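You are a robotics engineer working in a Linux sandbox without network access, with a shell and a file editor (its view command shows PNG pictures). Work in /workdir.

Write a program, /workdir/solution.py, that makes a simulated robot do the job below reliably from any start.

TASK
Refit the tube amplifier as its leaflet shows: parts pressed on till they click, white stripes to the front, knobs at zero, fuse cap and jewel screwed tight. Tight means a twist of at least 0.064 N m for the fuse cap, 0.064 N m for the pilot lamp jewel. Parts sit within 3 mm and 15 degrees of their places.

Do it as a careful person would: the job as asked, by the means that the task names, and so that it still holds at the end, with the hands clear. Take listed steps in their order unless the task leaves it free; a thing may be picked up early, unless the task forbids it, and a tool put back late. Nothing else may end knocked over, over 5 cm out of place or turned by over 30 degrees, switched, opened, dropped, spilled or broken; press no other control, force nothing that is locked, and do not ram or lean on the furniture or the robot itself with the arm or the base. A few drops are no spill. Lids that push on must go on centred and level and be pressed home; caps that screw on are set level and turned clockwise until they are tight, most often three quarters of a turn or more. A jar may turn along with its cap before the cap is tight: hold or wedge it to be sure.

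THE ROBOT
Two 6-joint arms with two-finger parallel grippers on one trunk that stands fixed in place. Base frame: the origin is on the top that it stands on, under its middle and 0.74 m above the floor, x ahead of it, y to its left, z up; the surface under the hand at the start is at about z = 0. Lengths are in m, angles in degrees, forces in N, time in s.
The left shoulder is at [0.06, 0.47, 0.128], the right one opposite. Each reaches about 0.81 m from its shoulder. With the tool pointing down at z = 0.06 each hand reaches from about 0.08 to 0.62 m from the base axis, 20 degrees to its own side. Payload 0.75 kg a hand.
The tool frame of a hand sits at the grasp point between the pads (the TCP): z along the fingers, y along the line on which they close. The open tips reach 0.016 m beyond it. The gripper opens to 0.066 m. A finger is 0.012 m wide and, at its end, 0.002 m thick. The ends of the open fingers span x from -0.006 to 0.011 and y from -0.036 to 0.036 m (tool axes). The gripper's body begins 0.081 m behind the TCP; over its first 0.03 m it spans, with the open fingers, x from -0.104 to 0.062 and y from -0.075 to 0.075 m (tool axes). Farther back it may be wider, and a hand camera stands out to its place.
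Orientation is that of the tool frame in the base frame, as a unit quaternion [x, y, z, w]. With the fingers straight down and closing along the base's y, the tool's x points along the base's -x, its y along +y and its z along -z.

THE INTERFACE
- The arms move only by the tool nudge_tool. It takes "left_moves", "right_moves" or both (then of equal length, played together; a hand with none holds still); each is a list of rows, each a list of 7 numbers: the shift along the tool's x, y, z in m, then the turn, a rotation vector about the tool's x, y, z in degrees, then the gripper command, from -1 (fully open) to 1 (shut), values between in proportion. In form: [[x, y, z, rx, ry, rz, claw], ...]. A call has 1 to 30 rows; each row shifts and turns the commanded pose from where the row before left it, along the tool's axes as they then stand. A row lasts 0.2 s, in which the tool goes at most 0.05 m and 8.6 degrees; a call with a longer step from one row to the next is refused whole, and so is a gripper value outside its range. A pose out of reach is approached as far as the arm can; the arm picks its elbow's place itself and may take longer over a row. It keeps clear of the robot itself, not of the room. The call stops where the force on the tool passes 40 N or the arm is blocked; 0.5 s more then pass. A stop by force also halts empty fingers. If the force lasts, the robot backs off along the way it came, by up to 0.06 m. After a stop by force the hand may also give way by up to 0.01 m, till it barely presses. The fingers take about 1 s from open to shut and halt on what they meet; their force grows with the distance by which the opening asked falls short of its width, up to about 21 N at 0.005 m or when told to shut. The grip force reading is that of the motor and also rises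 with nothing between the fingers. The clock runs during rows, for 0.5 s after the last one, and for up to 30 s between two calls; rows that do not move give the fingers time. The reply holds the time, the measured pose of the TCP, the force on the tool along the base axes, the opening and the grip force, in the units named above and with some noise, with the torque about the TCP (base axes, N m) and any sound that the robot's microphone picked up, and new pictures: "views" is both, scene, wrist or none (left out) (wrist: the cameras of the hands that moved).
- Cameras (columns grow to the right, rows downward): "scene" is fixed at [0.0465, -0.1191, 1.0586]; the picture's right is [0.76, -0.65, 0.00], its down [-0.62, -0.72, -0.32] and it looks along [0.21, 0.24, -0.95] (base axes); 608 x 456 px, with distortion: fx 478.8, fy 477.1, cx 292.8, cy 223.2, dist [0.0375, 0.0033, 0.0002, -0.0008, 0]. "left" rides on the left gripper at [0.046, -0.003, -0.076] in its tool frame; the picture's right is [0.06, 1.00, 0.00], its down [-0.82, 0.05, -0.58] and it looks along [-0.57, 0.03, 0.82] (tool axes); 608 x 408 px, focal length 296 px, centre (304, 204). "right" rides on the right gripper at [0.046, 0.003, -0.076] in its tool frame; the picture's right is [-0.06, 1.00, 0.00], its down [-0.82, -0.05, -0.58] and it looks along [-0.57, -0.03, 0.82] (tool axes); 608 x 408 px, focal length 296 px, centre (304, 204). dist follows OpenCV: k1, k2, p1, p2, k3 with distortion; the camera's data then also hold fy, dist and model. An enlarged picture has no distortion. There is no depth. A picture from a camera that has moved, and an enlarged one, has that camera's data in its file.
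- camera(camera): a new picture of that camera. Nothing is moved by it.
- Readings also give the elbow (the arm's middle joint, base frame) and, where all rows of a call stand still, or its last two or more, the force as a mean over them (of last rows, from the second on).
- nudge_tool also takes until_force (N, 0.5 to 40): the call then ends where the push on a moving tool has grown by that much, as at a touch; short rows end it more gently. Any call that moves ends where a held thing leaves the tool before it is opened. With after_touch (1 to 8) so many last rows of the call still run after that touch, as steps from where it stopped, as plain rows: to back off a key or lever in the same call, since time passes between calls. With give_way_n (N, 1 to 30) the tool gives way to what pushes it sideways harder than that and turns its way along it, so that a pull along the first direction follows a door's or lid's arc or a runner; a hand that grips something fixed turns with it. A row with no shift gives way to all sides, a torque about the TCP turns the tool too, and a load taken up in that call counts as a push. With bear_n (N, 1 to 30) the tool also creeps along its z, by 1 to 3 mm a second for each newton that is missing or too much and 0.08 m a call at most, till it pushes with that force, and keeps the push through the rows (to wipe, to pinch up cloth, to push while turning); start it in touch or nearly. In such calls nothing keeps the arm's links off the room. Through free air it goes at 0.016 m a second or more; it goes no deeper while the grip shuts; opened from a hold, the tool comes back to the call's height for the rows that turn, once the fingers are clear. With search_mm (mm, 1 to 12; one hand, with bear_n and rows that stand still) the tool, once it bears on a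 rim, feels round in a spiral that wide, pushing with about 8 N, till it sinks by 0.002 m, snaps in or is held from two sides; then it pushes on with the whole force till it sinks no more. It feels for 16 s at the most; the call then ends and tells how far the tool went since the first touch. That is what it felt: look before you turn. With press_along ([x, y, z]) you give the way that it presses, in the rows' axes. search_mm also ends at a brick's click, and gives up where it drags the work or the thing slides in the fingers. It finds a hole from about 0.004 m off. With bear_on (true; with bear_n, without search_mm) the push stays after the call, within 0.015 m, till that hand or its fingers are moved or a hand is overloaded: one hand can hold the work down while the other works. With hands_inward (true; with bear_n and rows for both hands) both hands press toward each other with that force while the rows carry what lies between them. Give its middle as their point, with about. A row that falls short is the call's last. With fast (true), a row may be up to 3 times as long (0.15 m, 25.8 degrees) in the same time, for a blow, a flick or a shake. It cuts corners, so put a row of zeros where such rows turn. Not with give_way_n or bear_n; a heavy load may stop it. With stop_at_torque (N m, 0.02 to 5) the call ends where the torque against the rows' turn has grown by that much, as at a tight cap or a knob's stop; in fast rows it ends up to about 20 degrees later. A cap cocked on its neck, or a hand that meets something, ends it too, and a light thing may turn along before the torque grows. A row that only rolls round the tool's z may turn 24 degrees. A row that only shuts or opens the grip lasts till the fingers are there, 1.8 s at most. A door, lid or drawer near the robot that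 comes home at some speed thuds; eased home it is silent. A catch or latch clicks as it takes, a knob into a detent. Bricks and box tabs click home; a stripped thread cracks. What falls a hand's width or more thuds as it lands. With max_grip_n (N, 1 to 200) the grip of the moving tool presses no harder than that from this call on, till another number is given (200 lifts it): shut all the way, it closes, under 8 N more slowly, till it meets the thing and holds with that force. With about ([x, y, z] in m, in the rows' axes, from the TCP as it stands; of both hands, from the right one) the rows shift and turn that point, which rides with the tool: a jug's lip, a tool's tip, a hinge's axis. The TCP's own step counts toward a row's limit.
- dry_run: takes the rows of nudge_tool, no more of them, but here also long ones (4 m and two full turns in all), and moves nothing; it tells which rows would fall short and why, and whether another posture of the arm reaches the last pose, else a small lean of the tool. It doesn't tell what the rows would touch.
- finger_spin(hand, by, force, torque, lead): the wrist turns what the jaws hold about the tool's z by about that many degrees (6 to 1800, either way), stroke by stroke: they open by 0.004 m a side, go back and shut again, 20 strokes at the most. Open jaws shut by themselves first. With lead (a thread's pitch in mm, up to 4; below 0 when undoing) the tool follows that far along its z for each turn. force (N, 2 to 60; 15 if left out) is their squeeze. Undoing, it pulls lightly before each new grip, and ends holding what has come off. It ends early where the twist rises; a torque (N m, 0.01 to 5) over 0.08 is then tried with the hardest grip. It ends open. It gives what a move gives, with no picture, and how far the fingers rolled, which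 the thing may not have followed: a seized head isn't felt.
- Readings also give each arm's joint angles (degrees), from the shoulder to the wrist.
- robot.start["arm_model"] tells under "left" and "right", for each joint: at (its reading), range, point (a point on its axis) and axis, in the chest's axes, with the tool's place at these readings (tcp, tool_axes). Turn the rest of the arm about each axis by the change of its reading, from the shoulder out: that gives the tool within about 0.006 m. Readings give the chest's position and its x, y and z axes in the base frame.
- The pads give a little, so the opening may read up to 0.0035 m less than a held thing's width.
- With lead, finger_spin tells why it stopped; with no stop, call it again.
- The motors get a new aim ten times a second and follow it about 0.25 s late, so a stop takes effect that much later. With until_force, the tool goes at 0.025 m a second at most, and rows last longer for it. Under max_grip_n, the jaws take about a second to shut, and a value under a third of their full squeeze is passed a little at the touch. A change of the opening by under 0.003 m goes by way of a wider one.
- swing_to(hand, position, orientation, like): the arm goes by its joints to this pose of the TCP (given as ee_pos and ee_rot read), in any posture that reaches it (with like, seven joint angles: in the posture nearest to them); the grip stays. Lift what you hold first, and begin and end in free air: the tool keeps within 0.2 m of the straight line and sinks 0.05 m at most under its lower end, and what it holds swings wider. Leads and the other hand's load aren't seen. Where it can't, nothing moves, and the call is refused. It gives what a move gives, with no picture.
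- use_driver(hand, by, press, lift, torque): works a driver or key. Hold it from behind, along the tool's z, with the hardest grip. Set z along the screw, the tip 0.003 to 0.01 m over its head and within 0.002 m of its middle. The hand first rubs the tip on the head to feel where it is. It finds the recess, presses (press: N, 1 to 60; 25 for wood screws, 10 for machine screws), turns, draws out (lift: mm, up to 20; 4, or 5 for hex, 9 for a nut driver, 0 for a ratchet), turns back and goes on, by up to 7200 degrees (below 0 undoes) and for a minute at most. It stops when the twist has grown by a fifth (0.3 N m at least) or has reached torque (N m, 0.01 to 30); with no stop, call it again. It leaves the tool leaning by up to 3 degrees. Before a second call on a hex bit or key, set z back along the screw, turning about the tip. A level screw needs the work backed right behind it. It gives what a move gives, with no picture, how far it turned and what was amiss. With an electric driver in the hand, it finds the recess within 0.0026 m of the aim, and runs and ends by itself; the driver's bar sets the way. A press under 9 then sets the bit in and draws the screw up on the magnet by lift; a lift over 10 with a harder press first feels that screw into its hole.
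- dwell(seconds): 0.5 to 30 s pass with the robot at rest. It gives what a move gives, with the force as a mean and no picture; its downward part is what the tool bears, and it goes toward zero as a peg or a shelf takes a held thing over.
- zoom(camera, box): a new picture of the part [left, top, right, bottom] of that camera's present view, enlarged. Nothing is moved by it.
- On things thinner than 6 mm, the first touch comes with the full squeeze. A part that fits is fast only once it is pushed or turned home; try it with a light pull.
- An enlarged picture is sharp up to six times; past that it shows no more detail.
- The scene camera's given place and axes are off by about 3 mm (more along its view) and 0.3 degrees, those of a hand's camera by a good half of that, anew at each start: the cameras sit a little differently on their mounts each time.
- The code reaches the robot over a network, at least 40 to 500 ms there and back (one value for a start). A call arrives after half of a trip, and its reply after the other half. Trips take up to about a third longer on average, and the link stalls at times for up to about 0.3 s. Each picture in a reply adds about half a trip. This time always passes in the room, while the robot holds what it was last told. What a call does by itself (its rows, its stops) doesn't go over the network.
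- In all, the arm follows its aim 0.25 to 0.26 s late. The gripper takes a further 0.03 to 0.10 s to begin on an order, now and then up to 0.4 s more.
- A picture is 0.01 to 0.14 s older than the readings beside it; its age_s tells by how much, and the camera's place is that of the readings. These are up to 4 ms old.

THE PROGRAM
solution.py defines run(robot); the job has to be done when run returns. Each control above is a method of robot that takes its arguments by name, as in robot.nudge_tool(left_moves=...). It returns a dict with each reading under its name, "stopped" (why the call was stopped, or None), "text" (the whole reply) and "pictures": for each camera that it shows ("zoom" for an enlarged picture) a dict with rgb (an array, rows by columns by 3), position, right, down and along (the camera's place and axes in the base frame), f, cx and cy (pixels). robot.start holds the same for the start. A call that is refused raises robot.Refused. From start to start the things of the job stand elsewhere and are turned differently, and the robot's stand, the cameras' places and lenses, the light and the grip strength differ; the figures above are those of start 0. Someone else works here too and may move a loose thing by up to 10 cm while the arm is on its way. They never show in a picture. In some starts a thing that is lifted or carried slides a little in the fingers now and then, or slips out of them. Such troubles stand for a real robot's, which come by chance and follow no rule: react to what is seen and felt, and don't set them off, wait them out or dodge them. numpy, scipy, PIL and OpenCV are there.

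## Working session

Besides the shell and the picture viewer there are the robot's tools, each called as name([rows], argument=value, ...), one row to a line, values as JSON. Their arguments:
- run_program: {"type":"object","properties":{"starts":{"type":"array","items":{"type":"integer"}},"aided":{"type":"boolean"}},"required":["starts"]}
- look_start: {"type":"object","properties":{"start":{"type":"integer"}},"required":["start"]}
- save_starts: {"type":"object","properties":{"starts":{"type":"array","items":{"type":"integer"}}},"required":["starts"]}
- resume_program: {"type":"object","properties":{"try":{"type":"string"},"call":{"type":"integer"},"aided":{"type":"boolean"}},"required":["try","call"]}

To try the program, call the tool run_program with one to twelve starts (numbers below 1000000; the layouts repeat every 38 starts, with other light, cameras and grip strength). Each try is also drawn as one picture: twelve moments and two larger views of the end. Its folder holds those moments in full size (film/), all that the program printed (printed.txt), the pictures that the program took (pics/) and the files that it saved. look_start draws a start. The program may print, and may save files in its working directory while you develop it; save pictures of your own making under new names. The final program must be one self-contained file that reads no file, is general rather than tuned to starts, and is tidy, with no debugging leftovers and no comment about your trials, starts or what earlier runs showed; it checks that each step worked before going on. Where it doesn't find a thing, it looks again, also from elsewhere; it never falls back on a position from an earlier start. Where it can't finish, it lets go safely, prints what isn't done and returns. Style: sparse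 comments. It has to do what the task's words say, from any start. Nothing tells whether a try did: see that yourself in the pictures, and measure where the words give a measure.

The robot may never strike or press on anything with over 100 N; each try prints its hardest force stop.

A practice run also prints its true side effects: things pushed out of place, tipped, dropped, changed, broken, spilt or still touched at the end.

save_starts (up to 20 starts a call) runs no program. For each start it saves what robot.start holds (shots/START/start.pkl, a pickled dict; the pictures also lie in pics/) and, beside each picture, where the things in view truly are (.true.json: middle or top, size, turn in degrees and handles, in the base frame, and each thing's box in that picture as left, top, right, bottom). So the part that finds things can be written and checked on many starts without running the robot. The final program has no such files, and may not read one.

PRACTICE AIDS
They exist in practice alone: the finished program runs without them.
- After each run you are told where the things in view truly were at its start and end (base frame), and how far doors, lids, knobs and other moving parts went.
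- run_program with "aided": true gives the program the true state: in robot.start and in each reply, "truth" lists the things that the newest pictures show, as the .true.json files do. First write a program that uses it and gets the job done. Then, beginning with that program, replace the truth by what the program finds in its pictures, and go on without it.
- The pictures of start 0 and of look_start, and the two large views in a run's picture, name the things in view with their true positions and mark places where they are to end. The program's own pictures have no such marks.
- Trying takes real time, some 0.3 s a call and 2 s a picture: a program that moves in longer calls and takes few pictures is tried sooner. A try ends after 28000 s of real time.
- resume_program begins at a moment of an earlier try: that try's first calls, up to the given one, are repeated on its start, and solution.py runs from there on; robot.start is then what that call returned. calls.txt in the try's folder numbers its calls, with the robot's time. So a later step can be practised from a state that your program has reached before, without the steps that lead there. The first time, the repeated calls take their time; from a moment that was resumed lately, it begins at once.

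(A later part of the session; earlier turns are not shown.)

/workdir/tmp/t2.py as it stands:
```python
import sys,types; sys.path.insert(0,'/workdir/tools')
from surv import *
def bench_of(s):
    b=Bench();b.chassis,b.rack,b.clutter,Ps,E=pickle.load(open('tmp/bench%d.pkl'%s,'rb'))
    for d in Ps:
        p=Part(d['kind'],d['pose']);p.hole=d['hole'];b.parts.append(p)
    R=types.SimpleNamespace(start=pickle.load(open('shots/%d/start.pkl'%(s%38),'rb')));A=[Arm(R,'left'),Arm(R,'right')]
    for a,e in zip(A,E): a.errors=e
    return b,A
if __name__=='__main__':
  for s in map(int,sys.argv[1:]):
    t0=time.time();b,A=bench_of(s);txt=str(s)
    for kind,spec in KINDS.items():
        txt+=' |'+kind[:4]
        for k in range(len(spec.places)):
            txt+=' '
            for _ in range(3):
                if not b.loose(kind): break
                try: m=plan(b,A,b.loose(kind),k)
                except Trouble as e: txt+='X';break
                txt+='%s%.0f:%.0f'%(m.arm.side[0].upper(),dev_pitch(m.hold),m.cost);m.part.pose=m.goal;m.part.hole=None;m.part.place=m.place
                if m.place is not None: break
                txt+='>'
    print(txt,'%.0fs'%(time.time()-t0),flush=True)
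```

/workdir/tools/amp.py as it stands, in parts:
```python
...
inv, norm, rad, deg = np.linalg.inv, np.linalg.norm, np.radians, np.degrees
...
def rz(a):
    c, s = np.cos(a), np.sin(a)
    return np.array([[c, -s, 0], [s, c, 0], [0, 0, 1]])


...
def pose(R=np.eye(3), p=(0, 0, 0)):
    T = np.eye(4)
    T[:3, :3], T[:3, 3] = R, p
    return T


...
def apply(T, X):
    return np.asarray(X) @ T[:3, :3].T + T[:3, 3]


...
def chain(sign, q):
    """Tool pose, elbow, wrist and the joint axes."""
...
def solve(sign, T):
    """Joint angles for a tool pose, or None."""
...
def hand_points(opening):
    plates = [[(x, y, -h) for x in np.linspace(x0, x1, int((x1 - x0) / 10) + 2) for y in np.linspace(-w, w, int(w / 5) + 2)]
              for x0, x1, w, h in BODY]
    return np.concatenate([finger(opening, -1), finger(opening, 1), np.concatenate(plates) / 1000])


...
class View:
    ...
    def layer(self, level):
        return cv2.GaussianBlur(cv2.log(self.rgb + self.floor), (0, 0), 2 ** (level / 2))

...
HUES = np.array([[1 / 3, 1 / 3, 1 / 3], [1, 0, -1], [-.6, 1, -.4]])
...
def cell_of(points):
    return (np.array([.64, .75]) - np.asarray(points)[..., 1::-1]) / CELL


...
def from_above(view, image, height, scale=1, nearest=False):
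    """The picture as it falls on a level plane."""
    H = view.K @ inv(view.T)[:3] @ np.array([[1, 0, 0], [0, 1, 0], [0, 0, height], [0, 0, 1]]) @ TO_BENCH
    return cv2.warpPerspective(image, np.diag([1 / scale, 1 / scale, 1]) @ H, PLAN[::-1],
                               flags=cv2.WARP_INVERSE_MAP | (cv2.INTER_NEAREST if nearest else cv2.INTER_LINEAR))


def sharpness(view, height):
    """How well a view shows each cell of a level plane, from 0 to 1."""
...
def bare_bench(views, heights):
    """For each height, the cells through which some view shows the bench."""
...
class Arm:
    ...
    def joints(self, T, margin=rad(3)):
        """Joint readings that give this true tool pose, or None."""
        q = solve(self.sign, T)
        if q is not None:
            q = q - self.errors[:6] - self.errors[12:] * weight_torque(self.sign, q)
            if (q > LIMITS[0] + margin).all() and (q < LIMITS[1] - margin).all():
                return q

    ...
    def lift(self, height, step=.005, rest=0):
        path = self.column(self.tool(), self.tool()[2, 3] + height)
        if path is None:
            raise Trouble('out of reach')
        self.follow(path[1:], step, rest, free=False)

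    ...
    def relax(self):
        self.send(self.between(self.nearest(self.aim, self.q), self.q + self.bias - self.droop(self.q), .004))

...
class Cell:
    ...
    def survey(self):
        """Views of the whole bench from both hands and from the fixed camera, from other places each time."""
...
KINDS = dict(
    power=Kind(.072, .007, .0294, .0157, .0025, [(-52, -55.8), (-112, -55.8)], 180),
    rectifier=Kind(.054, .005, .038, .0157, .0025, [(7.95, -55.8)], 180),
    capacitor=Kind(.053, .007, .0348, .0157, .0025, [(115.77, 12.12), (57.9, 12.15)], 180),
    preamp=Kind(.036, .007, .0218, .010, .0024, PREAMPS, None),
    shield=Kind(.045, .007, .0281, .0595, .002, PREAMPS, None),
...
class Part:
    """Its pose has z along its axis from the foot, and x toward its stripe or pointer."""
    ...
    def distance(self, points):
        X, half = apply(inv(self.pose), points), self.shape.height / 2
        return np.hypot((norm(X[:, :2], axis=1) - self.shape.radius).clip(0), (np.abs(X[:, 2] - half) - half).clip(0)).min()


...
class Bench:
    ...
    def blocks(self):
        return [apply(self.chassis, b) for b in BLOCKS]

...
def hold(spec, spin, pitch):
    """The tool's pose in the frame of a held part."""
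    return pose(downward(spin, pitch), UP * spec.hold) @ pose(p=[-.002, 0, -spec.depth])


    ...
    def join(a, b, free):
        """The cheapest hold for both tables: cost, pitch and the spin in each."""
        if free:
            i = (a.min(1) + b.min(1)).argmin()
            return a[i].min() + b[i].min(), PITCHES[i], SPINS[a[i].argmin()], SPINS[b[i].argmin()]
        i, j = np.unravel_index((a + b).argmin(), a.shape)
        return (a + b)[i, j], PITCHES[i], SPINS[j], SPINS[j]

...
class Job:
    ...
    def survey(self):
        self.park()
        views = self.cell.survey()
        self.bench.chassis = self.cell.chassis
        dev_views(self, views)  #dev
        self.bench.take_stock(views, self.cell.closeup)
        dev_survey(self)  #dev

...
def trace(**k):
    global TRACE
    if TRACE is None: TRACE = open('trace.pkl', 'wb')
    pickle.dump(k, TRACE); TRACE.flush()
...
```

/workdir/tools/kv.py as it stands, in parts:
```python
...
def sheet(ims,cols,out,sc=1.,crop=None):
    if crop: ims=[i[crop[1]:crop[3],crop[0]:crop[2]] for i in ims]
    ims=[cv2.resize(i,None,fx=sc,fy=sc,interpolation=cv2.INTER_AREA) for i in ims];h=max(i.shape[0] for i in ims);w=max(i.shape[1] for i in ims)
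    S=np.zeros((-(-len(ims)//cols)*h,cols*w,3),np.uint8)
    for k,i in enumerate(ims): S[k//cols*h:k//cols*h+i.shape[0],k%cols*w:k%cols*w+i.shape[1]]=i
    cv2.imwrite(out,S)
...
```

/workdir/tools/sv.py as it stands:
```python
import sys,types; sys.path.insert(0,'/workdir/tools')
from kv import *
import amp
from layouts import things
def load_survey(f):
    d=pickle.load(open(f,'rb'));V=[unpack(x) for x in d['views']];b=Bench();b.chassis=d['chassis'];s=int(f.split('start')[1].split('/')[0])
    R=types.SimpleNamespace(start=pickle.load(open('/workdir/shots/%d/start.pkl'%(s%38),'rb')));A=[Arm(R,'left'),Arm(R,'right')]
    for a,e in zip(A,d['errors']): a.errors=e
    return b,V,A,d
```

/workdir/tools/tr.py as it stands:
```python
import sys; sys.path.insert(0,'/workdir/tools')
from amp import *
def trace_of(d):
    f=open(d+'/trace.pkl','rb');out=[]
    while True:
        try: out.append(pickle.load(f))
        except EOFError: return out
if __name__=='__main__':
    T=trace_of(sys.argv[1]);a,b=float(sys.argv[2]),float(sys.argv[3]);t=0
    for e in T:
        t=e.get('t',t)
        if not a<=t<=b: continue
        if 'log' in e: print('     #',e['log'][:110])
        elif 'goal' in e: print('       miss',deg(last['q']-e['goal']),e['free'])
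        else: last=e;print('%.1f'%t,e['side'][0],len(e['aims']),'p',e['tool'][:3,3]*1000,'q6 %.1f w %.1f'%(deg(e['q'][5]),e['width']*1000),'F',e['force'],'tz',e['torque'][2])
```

View /workdir/tmp/a.png

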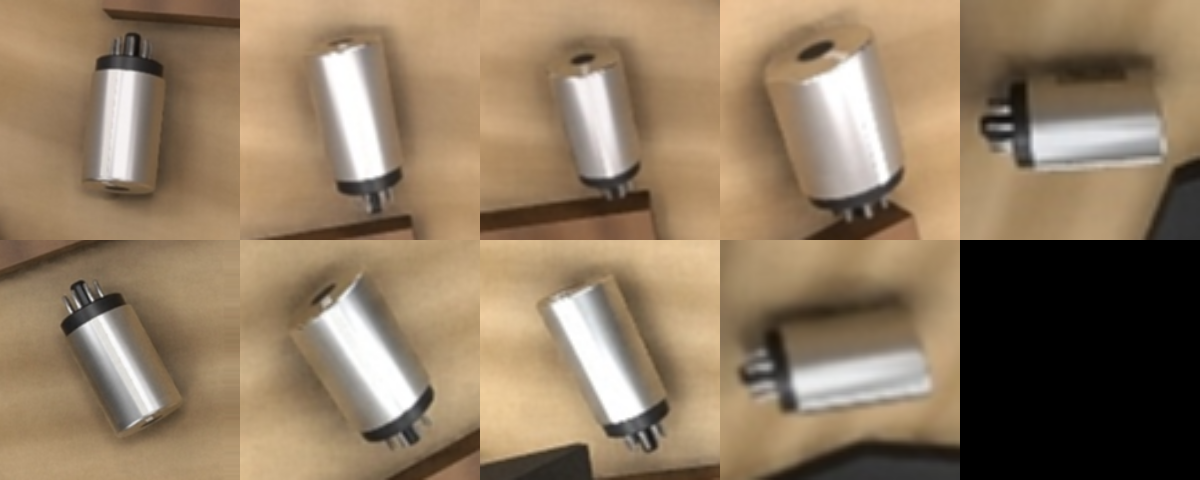

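```bash
cd /workdir; python tools/tr.py runs/030_start128 333 352 | grep -v miss | cut -c1-130; python tools/sum.py -w200 runs/030_start{124,126,127,131,163} | grep -v '^   preamp0\|^#.*xx' | cut -c1-200 | sed 's/ ?[a-z]*[.0-9]*>[.0-9]*//g' | head -48
```

```text
334.6 l 27 p [308.77 430.87 280.99] q6 9.8 w 46.8 F [1.8 0.  1.4] tz 0.02
335.6 r 1 p [ 185.3  -625.6   366.67] q6 -1.2 w 47.0 F [-1.3  0.1 -1.4] tz 0.04
342.3 r 30 p [157.24   1.88 122.94] q6 -12.7 w 47.0 F [-0.1 -2.6 -0.4] tz 0.0
343.1 r 1 p [157.32   1.93 122.94] q6 -12.7 w 47.0 F [-0.9 -2.1 -0.4] tz 0.02
344.4 r 4 p [160.75   0.88 126.5 ] q6 -12.7 w 47.0 F [ 0.6  2.  -1.3] tz -0.01
345.9 r 4 p [161.53   1.24 107.78] q6 -12.9 w 47.0 F [-0.2  0.7  1.7] tz 0.05
     # examine capacitor [-0.93  1.2  -1.22 -0.13] score 0.71
347.2 r 3 p [161.93   0.72 102.83] q6 -11.8 w 47.0 F [0.9 4.1 0.4] tz 0.02
349.6 r 9 p [161.9   -0.83  57.51] q6 -11.8 w 47.0 F [-0.4  0.8  1.5] tz 0.0
351.0 r 4 p [161.94  -1.02  56.23] q6 -11.9 w 47.0 F [ 0.7  3.3 -0.6] tz 0.01
352.0 r 2 p [162.77  -0.84  58.27] q6 -11.9 w 47.0 F [ 0.1  3.1 -0.5] tz -0.01
# 030_start124 t 2612 plain 17 | -a part that came loose has not clicked home again -preamp 1: stopped in row 4 (left hand): the held
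    SURVEY[][]
   shield1 l c0.9 p0: ex.86 <the held thing left the tool; the comman> <the held thing left the tool; the comman> SURVEY[preamp]
   jewel0 r c12.2 p0: ex.67 roll-2+8 <the force on the tool passed its limit> <the force on the tool passed its limit a> <pop> s2.4 <NOTE mend bulb 0 0.0> s0.5 P0:0.8!
   jewel0 r c12.2 p0: ex.68 roll-2+10 2.4 tight1498/2.5
   cap0 r c7.1 p0: ex.43 roll8+35 0.5 0.7 2.2 1.4 2.6 tight1111/2.3
   knob0 l c1.4 p0: ex.81 1.7 2.0 2.2 5.7 P5:-1.1!
   knob2 r c5.7 p-8: ex.80 0.0 1.8 0.1 0.7 1.9 -0.1 1.6 5.1 P0:-1.0!
# 030_start126 t 3345 plain 16 | -a part that came loose has not clicked home again -preamp 3: no preamp is seen -shield 3: the pream
    SURVEY[][]
   rectifier0 l c0.3 p0: ex.53 [-3° -2.0 -3.2 .49] 5.4 P0:0.5!
   preamp1 l c0.7 p0: ex.75 -0.2 0.1 4.5 P0:0.1! <no preamp is seen> SURVEY[preamp][] <no preamp is seen>
   bulb0 l c0.7 p0: ex.80 1.2 2.1 4.3 P5:-0.1! <pop> <NOTE mend bulb 0 0.0> s0.2 P0:0.0!
   jewel0 r c34.3 p-40 stage: ex.63 [5° 0.5 6.7 .64] s-0.0
   jewel0 r c9.1 p0: ex.65 roll-2+10 2.1 <NOTE not tight after 1717> [4° 0.8 6.9 .57] 0.4 <the held thing left the tool; the comma> <the held thing left the tool; the comman> ?
   jewel0 r c17.4 p16 stage: ex.40 [-6° -3.3 7.6 .33] s0.6
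   jewel0 r c10.3 p0: ex.33 <the jewel is not where it was seen> ?je
   cap0 r c4.2 p0: ex.53 roll20+29 4.5 tight1175/5.4
   knob2 r c4.6 p16: ex.83 1.9 1.6 0.3 1.4 0.5 1.9 1.8 1.2 0.6 1.2 0.6 5.6 P5:-1.0!
# 030_start127 t 3323 plain 16 | -a part that came loose has not clicked home again -preamp 1: the preamp is not where it was seen -s
    SURVEY[][]
   rectifier0 l c12.6 p-8: ex.39 2.8 P10:-1.3!
   preamp1 l c0.0 p0: ex.08 <the preamp is not where it was seen> SURVEY[preamp][]
   fuse0 l c6.9 p-16: ex.68 0.7 2.5 3.5 s2.5
   jewel0 r c12.1 p0: ex.64 roll-1+7 2.6 <NOTE not tight after 1707> [-1° 2.5 3.8 .48] 1.5 <the force on the tool passed its limit> <the force on the tool passed its limit a> [0° 0.5 0.1 .04] s0.9 ?pr
   cap0 r c4.3 p0: ex.51 roll22+26 4.4 tight1209/2.0
   knob0 l c0.8 p0: ex.77 2.2 [-11° -1.9 -0.6 .68] 6.1 P5:-1.0!
   knob2 r c3.7 p0: ex.74 1.3 1.6 0.2 -0.1 2.7 P10:-1.0!
   knob4 r c2.6 p-8: ex.76 1.1 0.0 1.1 1.7 1.5 1.2 0.0 -0.2 6.8 P5:-0.8!
# 030_start131 t 0 plain 4 | -a part that came loose has not clicked home again -preamp 1: the preamp is not where it was seen -s
    SURVEY[][]
   knob0 l c0.9 p0: ex.14 <the knob is not where it was seen> ?bul.2
   knob0 r c5.1 p0 stage: ex.81 <the force on the tool passed its limit> <the force on the tool passed its limit a> [-3° -0.7 -5.2 .65] s3.5
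   knob0 l c3.1 p8: ex.08 <the knob is not where it was seen> ?bul.2
   knob0 l c2.2 p8: ex.11 <the knob is not where it was seen> <Traceback (most recent call last):> <Traceback (most recent call last):>
   EXPcapacitor s c0 p0: <NOTE exp 1 [ 0.71  1.31 -0.15] [-2.3 -2.> <NOTE exp 2 [ 0.13  1.88 -0.59] [-1.5 -1.> <NOTE exp 3 [-0.15  3.19 -1.41] [-1.5 -3.> <NOTE exp 4 [-0.11  3.45 -1.2 ] [-1.3 -3.> <NO
   EXPpower s c0 p0: <thud> <pop> <NOTE exp 1 [-0.89 -0.61  0.54] [-2.8  2.> <NOTE after mend 0 1> <Traceback (most recent call last):>
# 030_start163 t 6806 plain 6 | -a part that came loose has not clicked home again -preamp 1: the preamp is not where it was seen -p
    SURVEY[][bulb]
   capacitor0 l c8.5 p-24: ex.79 <tr0/13> 3.0 P10:-1.4!
   preamp1 l c0.0 p0: ex.24 <the preamp is not where it was seen> SURVEY[preamp][bulb]
   preamp1 l c0.0 p0: ex.19 <the preamp is not where it was seen> SURVEY[preamp][bulb]
   preamp1 l c1.1 p0: ex.18 <the preamp is not where it was seen> ?b
   fuse0 l c6.9 p-16: ex.28 <the fuse is not where it was seen> ?bul
   fuse0 l c6.9 p-16: ex.46 ex.29 <the fuse is not where it was seen>
   knob0 l c0.8 p0: <tr0/13> ex.03 <the knob is not where it was seen>
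   knob0 l c0.8 p0: ex.22 <the knob is not where it was seen> ?bul.2
   knob0 l c1.9 p8: ex.16 <the knob is not where it was seen> ?bul.2
```

```bash
cd /workdir; python tools/tr.py runs/030_start128 352.5 366 | grep -v miss | cut -c1-120; echo; grep -n -B6 'left the tool' runs/030_start124/dev.txt | sed -n '/shield/,$p' | head -8 | cut -c1-110; grep -n -B8 'force on the tool' runs/030_start124/dev.txt | head -9 | cut -c1-110; grep -n -B5 'force on the tool' runs/030_start131/dev.txt | head -6 | cut -c1-110; grep -A14 'EXP cap' runs/030_start131/dev.txt | cut -c1-90 | tail -9
```

```text
353.0 r 1 p [162.84  -0.58  58.26] q6 -11.9 w 33.8 F [ 0.9  4.  -1.3] tz 0.01
     # grip capacitor w 33.8 [ 0.04 -0.25 -0.02  1.16  0.05 -1.61]
354.2 r 3 p [162.78  -1.06  63.84] q6 -11.9 w 33.8 F [ 1.2  1.2 -1.4] tz -0.02
356.4 r 28 p [162.13  -1.34 178.23] q6 -12.1 w 0.0 F [0.7 1.8 1.9] tz 0.02
     #   !! t356 stopped in row 8 (right hand): the held thing left the tool; the comma 
     # TROUBLE stopped in row 8 (right hand): the held thing left the tool; the commanded pose is now the measured on
357.7 r 3 p [162.4   -1.09 177.37] q6 -12.1 w 0.0 F [-0.2  1.7 -0.2] tz 0.0
362.7 r 22 p [ 303.83 -430.19  277.03] q6 9.0 w 0.0 F [1.2 1.  1.7] tz 0.01
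365.5 l 10 p [131.53 395.22 254.07] q6 19.2 w 46.8 F [ 0.  -0.1  1. ] tz 0.01

126-===== shield 1 left cost 0.9 pitch 0 [ 0.09 -0.07  0.  ]   t 937
127-examine shield [ 0.   -0.95  0.27  0.03] score 0.86
128-grip shield w 27.6 [-0.02 -0.18  0.1  -0.14 -0.44 -1.03]
129:  !! t961 stopped in row 8 (left hand): the held thing left the tool; the comman 
130:TROUBLE stopped in row 8 (left hand): the held thing left the tool; the commanded pose is now the measured
216-roll range -2 8
217-pnp [ 1.21 -0.05 -0.01]
218-refit [ 0.19 -0.3   0.   -2.35  1.08  0.17] wide 0.51 score 0.55
219-pnp [ 1.41 -0.26 -0.12]
220-refit [-0.03 -0.    0.   -0.15  0.01  0.34] wide 0.49 score 0.54
221-hover [ 0.55 -0.04 -0.03  0.2   1.    1.77]
222-hover [-0.27 -0.04  0.23 -0.59 -0.37  1.46]
223-hover [ 0.07 -0.22 -0.06  1.01  1.05 -1.46]
224:  !! t1549 stopped in row 7 (right hand): the force on the tool passed its limit  
113-SURVEY missing ['preamp'] scores [0.76 0.7  0.69 0.66 0.65 0.63 0.62 0.61 0.61 0.61 0.4  0.37] lying ['bul
114-===== knob 0 right cost 5.1 pitch 0 [ 0.3  -0.22  0.  ] stage  t 1189
115-examine knob [ 0.64 -0.24  0.51  0.22] score 0.81
116-grip knob w 19.7 [-0.12  0.07  0.35 -0.88 -0.13 -0.5 ]
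117-refit [ 0.05 -0.65  0.06  0.27 -1.53  0.42] wide 0.69 score 0.69
118:  !! t1233 stopped in row 3 (right hand): the force on the tool passed its limit  
NOTE exp 6 [-1.12  7.03 -0.91] [-1.8 -2.9 -0.8] []
NOTE exp 7 [-0.49  7.07 -1.15] [-1.4 -2.5 -0.4] []
NOTE exp 8 [-0.17  8.64 -0.12] [-1.7 -2.6 -1.2] []
NOTE exp 9 [-0.49  9.57 -0.67] [-1.2 -2.4 -1. ] []
NOTE exp 10 [-0.15 10.39 -1.13] [-1.5 -3.2 -0.1] []
NOTE exp 11 [ 0.32 11.08 -1.34] [-1.6 -3.5 -0.7] []
NOTE after mend 0 1
===== EXP power side cost 0 pitch 0 t 0
  !! t1887  heard: thud
```

```bash
cd /workdir; python tools/tr.py runs/030_start124 1528 1550 | grep -v miss | cut -c1-120; python - <<'EOF'
import re,glob,numpy as np
np.set_printoptions(precision=1,suppress=True)
for d in sorted(glob.glob('runs/030*')+glob.glob('runs/029*')):
    seq=[];txt=''
    for l in open(d+'/dev.txt'):
        w=l.split()
        if l.startswith('====='):
            if len(seq)>2 and seq[-1][2]>2.2: txt+=' %s(%d):%s'%(head,len(seq),seq[-1][:2])
            seq=[];head=w[1][:4]+w[2]+w[3][0]+w[7]
        if l.startswith('plunge'): seq.append(np.array([float(x) for x in re.findall(r'-?\d+\.\d*',l)][2:5]))
    if len(seq)>2: txt+=' %s(%d):%s'%(head,len(seq),seq[-1][:2])
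    if txt: print(d[-3:],txt)
EOF
```

```text
1528.8 r 3 p [270.86 -65.82  96.72] q6 66.0 w 21.8 F [1.8 0.5 1.2] tz 0.05
1530.6 r 5 p [270.21 -68.38  98.68] q6 65.8 w 21.8 F [-0.1  0.5 -2.6] tz -0.01
1531.8 r 2 p [270.57 -66.97 102.27] q6 65.8 w 21.8 F [-0.3 -0.4 -1.6] tz -0.02
     # hover [-0.27 -0.04  0.23 -0.59 -0.37  1.46]
1534.1 r 7 p [271.01 -65.49  91.6 ] q6 65.9 w 21.8 F [0.4 0.  0.8] tz 0.07
1535.5 r 3 p [270.12 -67.6   89.84] q6 65.9 w 21.8 F [-0.3  1.   0.9] tz 0.0
1536.8 r 3 p [271.67 -67.48  89.39] q6 65.9 w 21.8 F [-0.1 -0.4  1.1] tz -0.02
1538.4 r 4 p [271.43 -67.18  92.67] q6 65.9 w 21.8 F [ 0.4  2.6 -1.5] tz -0.02
1539.8 r 3 p [271.63 -66.9   93.14] q6 65.8 w 21.8 F [ 1.2  0.5 -0.3] tz 0.03
1541.0 r 2 p [271.78 -66.46  93.64] q6 65.8 w 21.8 F [ 0.6  0.9 -1.4] tz 0.0
1542.6 r 4 p [270.63 -66.11  92.41] q6 65.8 w 21.8 F [-0.4 -1.1  0.1] tz 0.03
1544.0 r 3 p [270.2  -66.95  90.41] q6 66.1 w 21.8 F [-0.7 -2.9  0. ] tz -0.04
1545.5 r 3 p [271.66 -67.02  89.59] q6 66.0 w 21.8 F [-1.8 -1.9 -0.4] tz -0.05
1547.0 r 4 p [272.1  -65.67  90.14] q6 66.0 w 21.8 F [ 0.1  0.1 -2.1] tz -0.01
     # hover [ 0.07 -0.22 -0.06  1.01  1.05 -1.46]
1549.0 r 7 p [272.41 -66.72  86.69] q6 65.8 w 21.3 F [-2.1 -3.1  0.8] tz 0.0
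     #   !! t1549 stopped in row 7 (right hand): the force on the tool passed its limit  
     # TROUBLE stopped in row 7 (right hand): the force on the tool passed its limit at 40 N (the readings are from a
116  capa1l8(3):[-0.2 -0. ]
120  bulb0l-8(4):[-0.4  1.5] fuse0l16(7):[-0.5  0.1] knob4r8(3):[-1.2 -0.2]
121  capa0l24(3):[-1.  0.] fuse0l16(3):[-0.1 -0.2]
122  capa0l24(5):[-1.1 -0.3]
123  capa1r0(4):[2.2 0.6]
124  capa0l24(12):[-1.2 -0.3] jewe0r0(3):[-1.5  0.5] knob0l0(3):[0.3 0.7]
124  cap0r0(5):[-0.7  0.5] knob0l0(4):[0.1 0.8] knob2r-8(8):[-1.9  0.8]
126  prea1l0(3):[0.  0.3] bulb0l0(3):[ 0.1 -0.4] knob2r16(12):[-0.1  0.3]
127  fuse0l-16(3):[0.2 0.3] knob2r0(5):[ 1.5 -0.6] knob4r-8(9):[ 0.7 -1.4]
137  bulb0l-8(3):[-0.4  0.1] knob1l16(3):[-0.2  0.9]
143  prea2l0(3):[-1.   0.6] knob4r-8(7):[ 0.1 -2. ]
153  capa1l24(3):[-0.3 -0.3] knob0r8(3):[ 0.4 -0.6]
158  knob4r16(3):[-0.3  0.7]
163  knob1r16(14):[-0.5 -0.3]
```

```bash
cd /workdir; python - <<'EOF'
import sys; sys.path.insert(0,'/workdir/tools')
from tr import *
T=trace_of('runs/030_start124')
for e in T:
    if 'side' in e and 1543<e['t']<1560:
        rd=chain(1,e['q'])[0]
        print('%.1f'%e['t'],'tool',e['tool'][:3,3]*1000,'aims-reading z',(e['aims'][:,2,3]-rd[2,3])*1000,'xy',(e['aims'][-1,:2,3]-rd[:2,3])*1000,'bias',deg(e['bias']),e['force'])
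    if 'log' in e and 'pop' in e['log']: print(e['log'])
EOF
grep -n 't15[4-9]\|t160' runs/030_start124/dev.txt | cut -c1-300; grep -i 'force' runs/030_start124/printed.txt runs/030_start124/calls.txt | head -3
```

```text
  !! t489  heard: pop
1544.0 tool [270.2  -66.95  90.41] aims-reading z [4.42 4.36 4.36] xy [4.26 2.2 ] bias [ 0.    0.04  0.   -0.1   0.07  0.  ] [-0.7 -2.9  0. ]
1545.5 tool [271.66 -67.02  89.59] aims-reading z [5.31 5.26 5.26] xy [4.08 3.34] bias [ 0.    0.04  0.   -0.28  0.02 -0.07] [-1.8 -1.9 -0.4]
1547.0 tool [272.1  -65.67  90.14] aims-reading z [12.54 14.61 16.69 16.69] xy [3.18 3.12] bias [ 0.    0.04  0.   -0.21 -0.01 -0.13] [ 0.1  0.1 -2.1]
1549.0 tool [272.41 -66.72  86.69] aims-reading z [ 7.17  4.65  2.13 -0.38 -2.9  -5.41 -5.41] xy [1.62 1.75] bias [ 0.   -0.02  0.   -0.14 -0.01 -0.18] [-2.1 -3.1  0.8]
1550.9 tool [272.47 -66.35  86.82] aims-reading z [2.52 5.19 7.86] xy [1.5  2.27] bias [0. 0. 0. 0. 0. 0.] [-2.1 -3.5 -1.3]
1553.9 tool [273.47 -64.05 124.74] aims-reading z [-23.71 -20.19 -16.67 -13.15  -9.62  -6.08  -2.89   0.31   3.52   6.73   9.94] xy [0.71 0.54] bias [0. 0. 0. 0. 0. 0.] [ 1.   0.7 -2.3]
  !! t1554  heard: pop
224:  !! t1549 stopped in row 7 (right hand): the force on the tool passed its limit  
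226:  !! t1554  heard: pop
233:  !! t1591  heard: snap
```

```bash
cd /workdir
for s in 124 126 128 130 131 143 153 158 163; do echo $s $(ls runs/030_start$s | grep survey | cut -c1-4); done; cat > tmp/v.py <<'EOF'
import sys; sys.path.insert(0,'/workdir/tools')
from sv import *
ims=[]
for s,n,c in ((130,0,(.223,.369)),(143,0,(.145,.285)),(128,1,(.2,.047)),(126,-1,(.073,.372)),(124,-1,(.397,.249))):
    b,V,A,d=load_survey(sorted(glob.glob('runs/030_start%d/*survey.pkl'%s))[n])
    for v in V: v.blocks=b.blocks()
    h=.03 if s==124 else .015
    bare=bare_bench(V,[0,h]);j,i=np.int32(cell_of(c));cut=lambda m:cv2.resize(np.pad(m,[(60,60),(60,60)]+[(0,0)]*(m.ndim-2))[i:i+120,j:j+120],(240,240),interpolation=0)
    tot=0;W=.05
    for v in V:
        w=sharpness(v,h)[...,None];tot=tot+w*from_above(v,v.layer(0)-np.linalg.solve(HUES,v.wood).astype(np.float32),h);W=W+w
    ims.append(np.r_[cut(np.uint8(np.clip(np.exp(tot/W)*[170,130,90],0,255))[...,::-1]),cut(np.uint8(np.dstack([bare[0],bare[1],bare[1]]))*255)])
sheet(ims,5,'tmp/a.png')
EOF
python tmp/v.py
```

```text
124 k001 k020 k023 k026 k042
126 k001 k021 k025 k029 k046 k054 k062 k093 k106 k123
128 k001 k016 k030 k035 k040
130 k001 k022 k029 k038
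131 k001 k011 k021 k037 k057 k083 k104
143 k001 k024
153 k001 k022 k026 k029 k044 k051 k059 k084
158 k001 k024 k064 k072 k108
163 k001 k021 k024 k033 k044 k054 k064 k080 k096 k112 k128 k144 k160 k178 k197 k219 k243 k267 k292 k319 k349 k401 k431 k461
```

View /workdir/tmp/a.png

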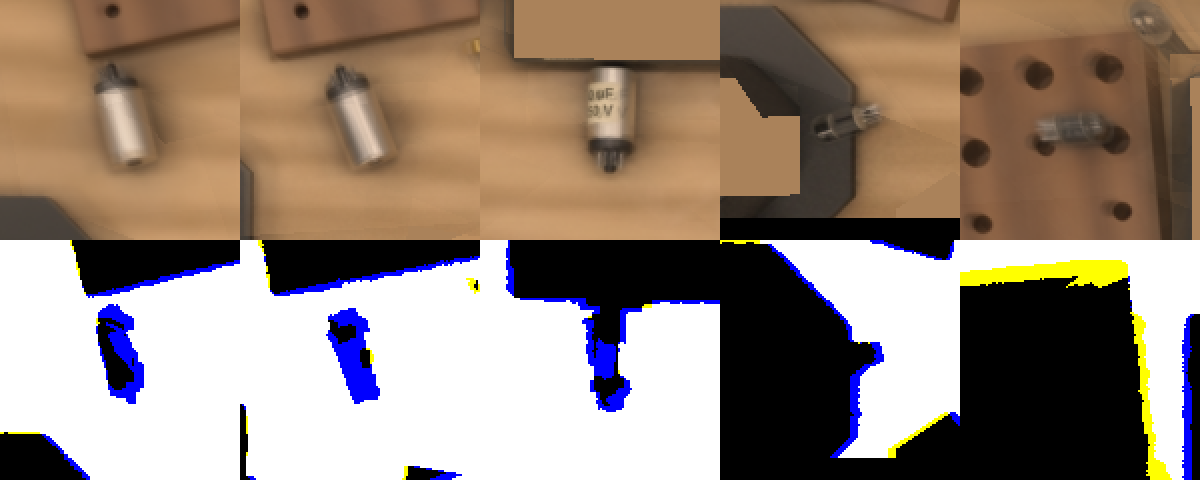

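```bash
cd /workdir; cat > tmp/v.py <<'EOF'
import sys; sys.path.insert(0,'/workdir/tmp')
from t2 import *
b,A=bench_of(116);arm=A[1]
others=[]
for kind in ('power','rectifier','capacitor','shield'):
    for k in range(len(KINDS[kind].places)): others.append(Part(kind,b.seat(kind,k)))
for kind in ('jewel','cap'):
  seat=b.seat(kind,0);spec=KINDS[kind]
  for spin in (0,180):
    for lean in (0,6,9,12):
        M=seat@hold(spec,rad(spin),rad(lean if spin==0 else -lean))
        print(kind,spin,lean,' '.join('%2.0f'%(1000*min(p.distance(apply(M@pose(rz(rad(a))),hand_points(.031))) for p in others)) if arm.joints(M@pose(rz(rad(a)))) is not None else ' x' for a in range(-40,41,5)))
EOF
python tmp/v.py; python - <<'EOF'
import sys; sys.path.insert(0,'/workdir/tools')
from tr import *
import glob
for d in sorted(glob.glob('runs/030*')):
    T=trace_of(d);F=[];last=None
    for e in T:
        if 'side' in e: last=e
        if e.get('free'): F.append((norm(last['force']),abs(last['force'][2])))
    F=np.array(F);print(d[-3:],np.percentile(F[:,0],[50,99,99.8]),np.percentile(F[:,1],[50,99,99.8]),end=' | ')
EOF
```

```text
jewel 0 0  1  0  0  0  0  2  5  9 12  9  7  4  0  0  0  0  0
jewel 0 6  4  2  2  3  5  7 11 15 18 15 13  9  5  2  0  0  0
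jewel 0 9  6  5  5  6  8 11 14 18 21 18 16 12  8  5  3  1  1
jewel 0 12  9  8  8  9 11 14 17 21 24 21 19 15 12  8  6  5  5
jewel 180 0  4  0  0  0  0  1  4  8 11  8  6  2  0  0  0  0  0
jewel 180 6  7  4  3  3  4  7 10 14 17 14 12  8  4  1  0  0  1
jewel 180 9  9  6  5  6  7 10 13 17 20 17 15 11  7  5  3  2  3
jewel 180 12 11  9  8  9 10 13 16 20 23 20 18 14 11  8  6  5  6
cap 0 0  6  9 10 11 13 14 16 15 13 11 10  9  7  5  3  0  0
cap 0 6 11 13 16 17 18 20 22 21 19 18 16 15 12 10  7  4  1
cap 0 9 14 16 18 20 21 23 24 24 22 20 19 17 15 13 10  6  3
cap 0 12 16 18 21 22 24 25 27 26 25 23 22 20 18 15 12  9  7
cap 180 0  5  7  9 10 11 13 15 14 12 10  9  8  6  4  1  0  0
cap 180 6 10 12 14 16 17 19 21 20 18 17 15 13 11  9  6  2  0
cap 180 9 12 14 17 18 20 21 23 23 21 19 18 16 14 12  8  5  3
cap 180 12 14 17 19 21 22 24 26 25 24 22 21 19 17 14 11  8  6
124 [2.38 8.38 8.71] [1.   3.27 3.97] | 126 [ 2.66 13.74 26.56] [ 1.3   7.36 20.53] | 127 [ 2.4  22.49 30.24] [ 1.   19.26 26.75] | 128 [ 2.66 29.87 36.98] [ 1.1  27.45 34.99] | 130 [2.14 7.33 8.2 ] [1.   2.96 3.29] | 131 [ 2.5  27.07 36.5 ] [ 1.3  27.05 35.99] | 137 [2.29 8.02 8.56] [0.9  2.75 3.04] | 143 [1.94 7.62 8.04] [0.9  2.9  3.36] | 153 [2.54 7.59 8.05] [1.1  3.1  3.48] | 158 [ 2.51 26.77 29.1 ] [ 1.1  21.13 23.97] | 161 [1.8  7.74 8.38] [0.8  2.99 3.46] | 163 [2.74 7.24 7.93] [1.4 3.8 4.6] | 
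```

```bash
cd /workdir && ls && wc -l src/*.py && cat src/c_arm.py
```

```text
pics
runs
shots
solution.py
src
src_027
src_029
start0
tmp
tools
   138 src/a_geom.py
   243 src/b_print.py
    95 src/b_shape.py
   114 src/b_sight.py
   154 src/b_spot.py
   239 src/c_arm.py
   130 src/d_cell.py
   253 src/e_bench.py
   129 src/f_plan.py
   478 src/g_job.py
    54 src/z_dev.py
  2027 total


# ---------------------------------------------------------------- the arms

# Unknowns of an arm: joint offsets, turn and shift of its camera, sag of the joints under weight.
SPREAD = np.r_[.015, .015, .02, .03, .03, .04, [.003] * 3, [.002] * 3, 1e-6, .002, .004, .004, .006, 1e-6]
GIVE = rad([.5, .112, .17, 1., .55, 2.4])
SLACK, LOADED_SLACK = rad([.15, .18, .33, .12, .17, .19]), rad([0, .095, 0, 0, 0, 0])


class Trouble(Exception):
    pass


class Arm:
    def __init__(self, robot, side):
        self.robot, self.side, self.sign = robot, side, 1 if side == 'right' else -1
        self.errors = np.zeros(len(SPREAD))
        self.claw, self.bias = -1., np.zeros(6)
        self.sounds, self.knock = [], None
        self.read(robot.start)
        self.aim = chain(self.sign, self.q - self.droop(self.q))[0]
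        self.mount = inv(self.reading) @ reported(robot.start['pictures'][side])

    def read(self, reply):
        get = lambda key: np.array(reply[f'{self.side}_{key}'])
        self.reply, self.width, self.force = reply, float(get('width')), get('wrist_force')
        told, T = rad(np.delete(get('joint angles'), 2)), pose(Rot.from_quat(get('ee_rot')).as_matrix(), get('ee_pos'))

        def misfit(q):
            F, elbow = chain(self.sign, q)[:2]
            return np.r_[(q - told) / .0005, gap(F, T) / np.repeat([.0006, .0001], 3), (elbow - get('elbow')) / .0002]

        r, J = jacobian(misfit, told)
        self.q = told - np.linalg.lstsq(J, r, rcond=None)[0]
        self.reading = chain(self.sign, self.q)[0]

    def listen(self, reply):
        for line in reply['text'].splitlines():
            sounds = re.findall('snap|pop', line) if line.startswith('heard') else []
            self.sounds += sounds
            if 'pop' in sounds:
                self.knock = self.tool()

    def tool(self, q=None, errors=None):
        """True tool pose at these joint readings."""
        q, e = self.q if q is None else q, self.errors if errors is None else errors
        return chain(self.sign, q + e[:6] + e[12:] * weight_torque(self.sign, q))[0]

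    def eye(self, errors=None):
        return shifted(self.mount, (self.errors if errors is None else errors)[6:12])

    def joints(self, T, margin=rad(3)):
        """Joint readings that give this true tool pose, or None."""
        q = solve(self.sign, T)
        if q is not None:
            q = q - self.errors[:6] - self.errors[12:] * weight_torque(self.sign, q)
            if (q > LIMITS[0] + margin).all() and (q < LIMITS[1] - margin).all():
                return q

    def nearest(self, T, q):
        for _ in range(3):
            r, J = jacobian(lambda x: gap(chain(self.sign, x)[0], T), q)
            q = q - np.linalg.solve(J.T @ J + 1e-7 * np.eye(6), J.T @ r)
        return q

    def view(self, pic):
        q = self.nearest(reported(pic) @ inv(self.mount), self.q)
        view = View(pic, self.tool(q) @ self.eye(), q)
        for side in (-1, 1):
            view.cover(apply(self.tool(q), finger(self.width + .001, side)))
        return view

    def look(self):
        reply = self.robot.camera(camera=self.side)
        dev_text(reply)  #dev
        return self.view(reply['pictures'][self.side])

    def zoom(self, points, margin=.1):
        return self.view(enlarge(self.robot, self.side, self.tool() @ self.eye(), points, margin))

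    def vantage(self, target, yaw, height=.33):
        """Joint readings from which the camera has this point in the part of its picture that the fingers leave free."""
        ray = rz(yaw) @ [np.sin(rad(13)), 0, -np.cos(rad(13))]
        eye = target + ray * (height - target[2]) / ray[2]
        for _ in range(50):
            R = swing(ray, unit(target - eye)) @ downward(yaw)
            T = pose(R, eye - R @ self.mount[:3, 3])
            q = self.joints(T, rad(8))
            if q is not None and T[0, 3] < .52:
                return q
            eye[:2] += .01 * unit(shoulder(self.sign)[:2] + [.2, .1 * self.sign] - eye[:2])

    def send(self, aims, **options):
        """Run through these aims (poses as the motors read them), a row each."""
        for i in range(0, len(aims), 30):
            rows, last = [], self.aim
            for T in aims[i:i + 30]:
                D = inv(last) @ T
                rows.append([*map(float, D[:3, 3]), *map(float, deg(rotvec(D[:3, :3]))), float(self.claw)])
                last = T
            try:
                self.read(self.robot.nudge_tool(**{self.side + '_moves': rows}, **options))
            except self.robot.Refused as refusal:
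                raise Trouble(refusal)
            self.aim = last
            self.listen(self.reply)
            note(self, aims[i:i + 30])  #dev
            if self.reply['stopped']:
                self.aim, self.bias = self.reading, np.zeros(6)
                if 'torque grew' in self.reply['stopped']:
                    return False
                raise Trouble(self.reply['stopped'])
        return True

    def droop(self, q):
        return weight_torque(self.sign, q) * GIVE

    def slack(self, q):
        return SLACK + LOADED_SLACK * np.abs(weight_torque(self.sign, q))

    def between(self, a, b, step):
        """Poses from joint angles a to b, a row apart."""
        d = gap(chain(self.sign, b)[0], chain(self.sign, a)[0])
        n = int(max(norm(d[3:]) / step, np.abs(b - a).max() / rad(8))) + 1
        while True:
            leg = [chain(self.sign, a + (b - a) * k / n)[0] for k in range(n + 1)]
            steps = np.array([gap(y, x) for x, y in zip(leg, leg[1:])])
            if norm(steps[:, 3:], axis=1).max() < .048 and norm(steps[:, :3], axis=1).max() < rad(8.4):
                return leg[1:]
            n += 1

    def follow(self, path, step=.035, rest=0, free=True, push=0.):
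        """Move through these joint readings, leading each joint by its friction."""
        aims, last, aimed = [], self.q, self.nearest(self.aim, self.q)
        start, lead, run = self.q, aimed - self.q + self.droop(self.q) - self.bias, np.zeros(6)
        for q in path:
            d = q - last
            going = np.abs(d) > rad(.02)
            run = np.where(going, np.where(d * run > 0, run + d, d), run)
            turned = np.where(going, np.sign(d) * self.slack(q), lead)
            if (np.abs(turned - lead) > self.slack(q)).any():
                aimed, before = aimed + (turned - lead) * .8, aimed
                aims += self.between(before, aimed, .035)
            lead, last, before = turned, q, aimed
            aimed = q + lead + self.bias - self.droop(q)
            aims += self.between(before, aimed, step)
        if push:
            J = jacobian(lambda x: chain(self.sign, x)[0][2, 3:], last)[1][0]
            aims += self.between(aimed, aimed - GIVE * J * push, .003)
        self.send(aims + aims[-1:] * rest)
        dev_goal(self, last, free)  #dev
        if free:
            slid = (np.abs(run) > rad(.15)) & (np.abs(self.q - start) > rad(.08)) | (run != 0) & (np.abs(run) < rad(1))
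            self.bias = self.bias + np.where(slid, .3, 0) * (last - self.q)
            offset = aimed - self.q + self.droop(self.q)
            self.bias = np.clip(self.bias, offset - 1.5 * self.slack(last), offset + 1.5 * self.slack(last))
            if (np.abs(self.bias) > self.slack(last) + rad(.2)).any():
                self.aim, self.bias = chain(self.sign, aimed - self.bias)[0], np.zeros(6)

    def line(self, T, step=.003, rest=1, **options):
        """Move the tool straight to this true pose."""
        start = self.tool()
        d = gap(T, start)
        n = int(max(norm(d[3:]) / .02, norm(d[:3]) / rad(8))) + 1
        path = [self.joints(shifted(start, d * k / n), -rad(2)) for k in range(1, n + 1)]
        if path[-1] is None:
            raise Trouble('out of reach')
        self.follow([q for q in path if q is not None], step, rest, **options)

    def within_reach(self, T, tip=np.zeros(3), leans=sorted(np.r_[-30:-6:2, -6:6:.5, 6:70:2], key=abs)):
        """This pose, leant about a point of the tool as far as the arm needs, or None."""
        axis, point = np.cross(unit((T[:3, 3] - shoulder(self.sign)) * [1, 1, 0]), UP), apply(T, tip)
        turns = (turn(axis * rad(lean)) @ T[:3, :3] for lean in leans)
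        return first(P if self.joints(P, 0) is not None else None for P in (pose(R, point - R @ tip) for R in turns))

    def column(self, T, height):
        """Joint readings from this pose straight up to a height, or None."""
        path = []
        for z in np.linspace(T[2, 3], height, int(abs(height - T[2, 3]) / .025) + 2):
            P = self.within_reach(pose(T[:3, :3], [*T[:2, 3], z]))
            if P is None:
                return None
            path.append(self.joints(P, 0))
        return path

    def reach(self, T, tip, within, step=.003):
        """Go to a pose, and closely with this point of the tool."""
        T = self.within_reach(T, tip)
        if T is None:
            raise Trouble('out of reach')
        if norm(apply(self.tool(), tip) - apply(T, tip)) > within or norm(gap(self.tool(), T)[:3]) > rad(1.2):
            self.line(T, step)
        self.align(T, tip, within)

    def lift(self, height, step=.005, rest=0):
        path = self.column(self.tool(), self.tool()[2, 3] + height)
        if path is None:
            raise Trouble('out of reach')
        self.follow(path[1:], step, rest, free=False)

    def rise(self, T, step, rest):
        """Go up or down to a pose near by."""
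        path = self.column(T, T[2, 3])
        if path is None:
            raise Trouble('out of reach')
        self.follow(path[:1], step, rest)

    def align(self, T, tip, within):
        """Bring a point of the tool to its place in this pose; the last bit is taken up in the wrist."""
        goal = apply(T, tip)
        for k in range(9):
            miss = apply(self.tool(), tip) - goal
            if norm(miss[:2]) < within * (1 + k / 8) and abs(miss[2]) < .002:
                return
            q = self.joints(T, -rad(2))
            if q is None or norm(miss[:2]) > .003 or norm(gap(self.tool(), T)[:2]) > rad(1.2):
                self.line(T)
                continue
            kept = 1 if abs(miss[2]) > .002 else 3
            q[:kept] = self.q[:kept]
            for _ in range(2):
                miss, J = jacobian(lambda x: apply(self.tool(x), tip) - goal, q)
                q[3:5] -= np.linalg.lstsq(J[:2, 3:5], miss[:2], rcond=None)[0]
            self.follow([np.where(np.abs(q - self.q) * .25 < .6 * within, self.q, q)], .003, 1)

    def lower(self, tip, height, push=0.):
        """Move straight down till a point of the tool is at this height; gives how far it stays above."""
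        above = lambda: apply(self.tool(), tip)[2] - height
        self.line(moved(self.tool(), -UP * max(above(), .0005)), rest=2 if push else 1, free=False, push=push)
        return above()

    def relax(self):
        self.send(self.between(self.nearest(self.aim, self.q), self.q + self.bias - self.droop(self.q), .004))

    def grip(self, opening, roll=0., step=22, **options):
        """Set the fingers, then turn clockwise by the last joint alone; tells whether it went the whole way."""
        self.claw, n = float(np.clip(1 - 2 * opening / .066, -1, 1)), int(np.ceil(abs(roll) / rad(step)))
        return self.send([self.aim @ pose(rz(angle)) for angle in np.linspace(0, roll, n + 1)], **options)
```

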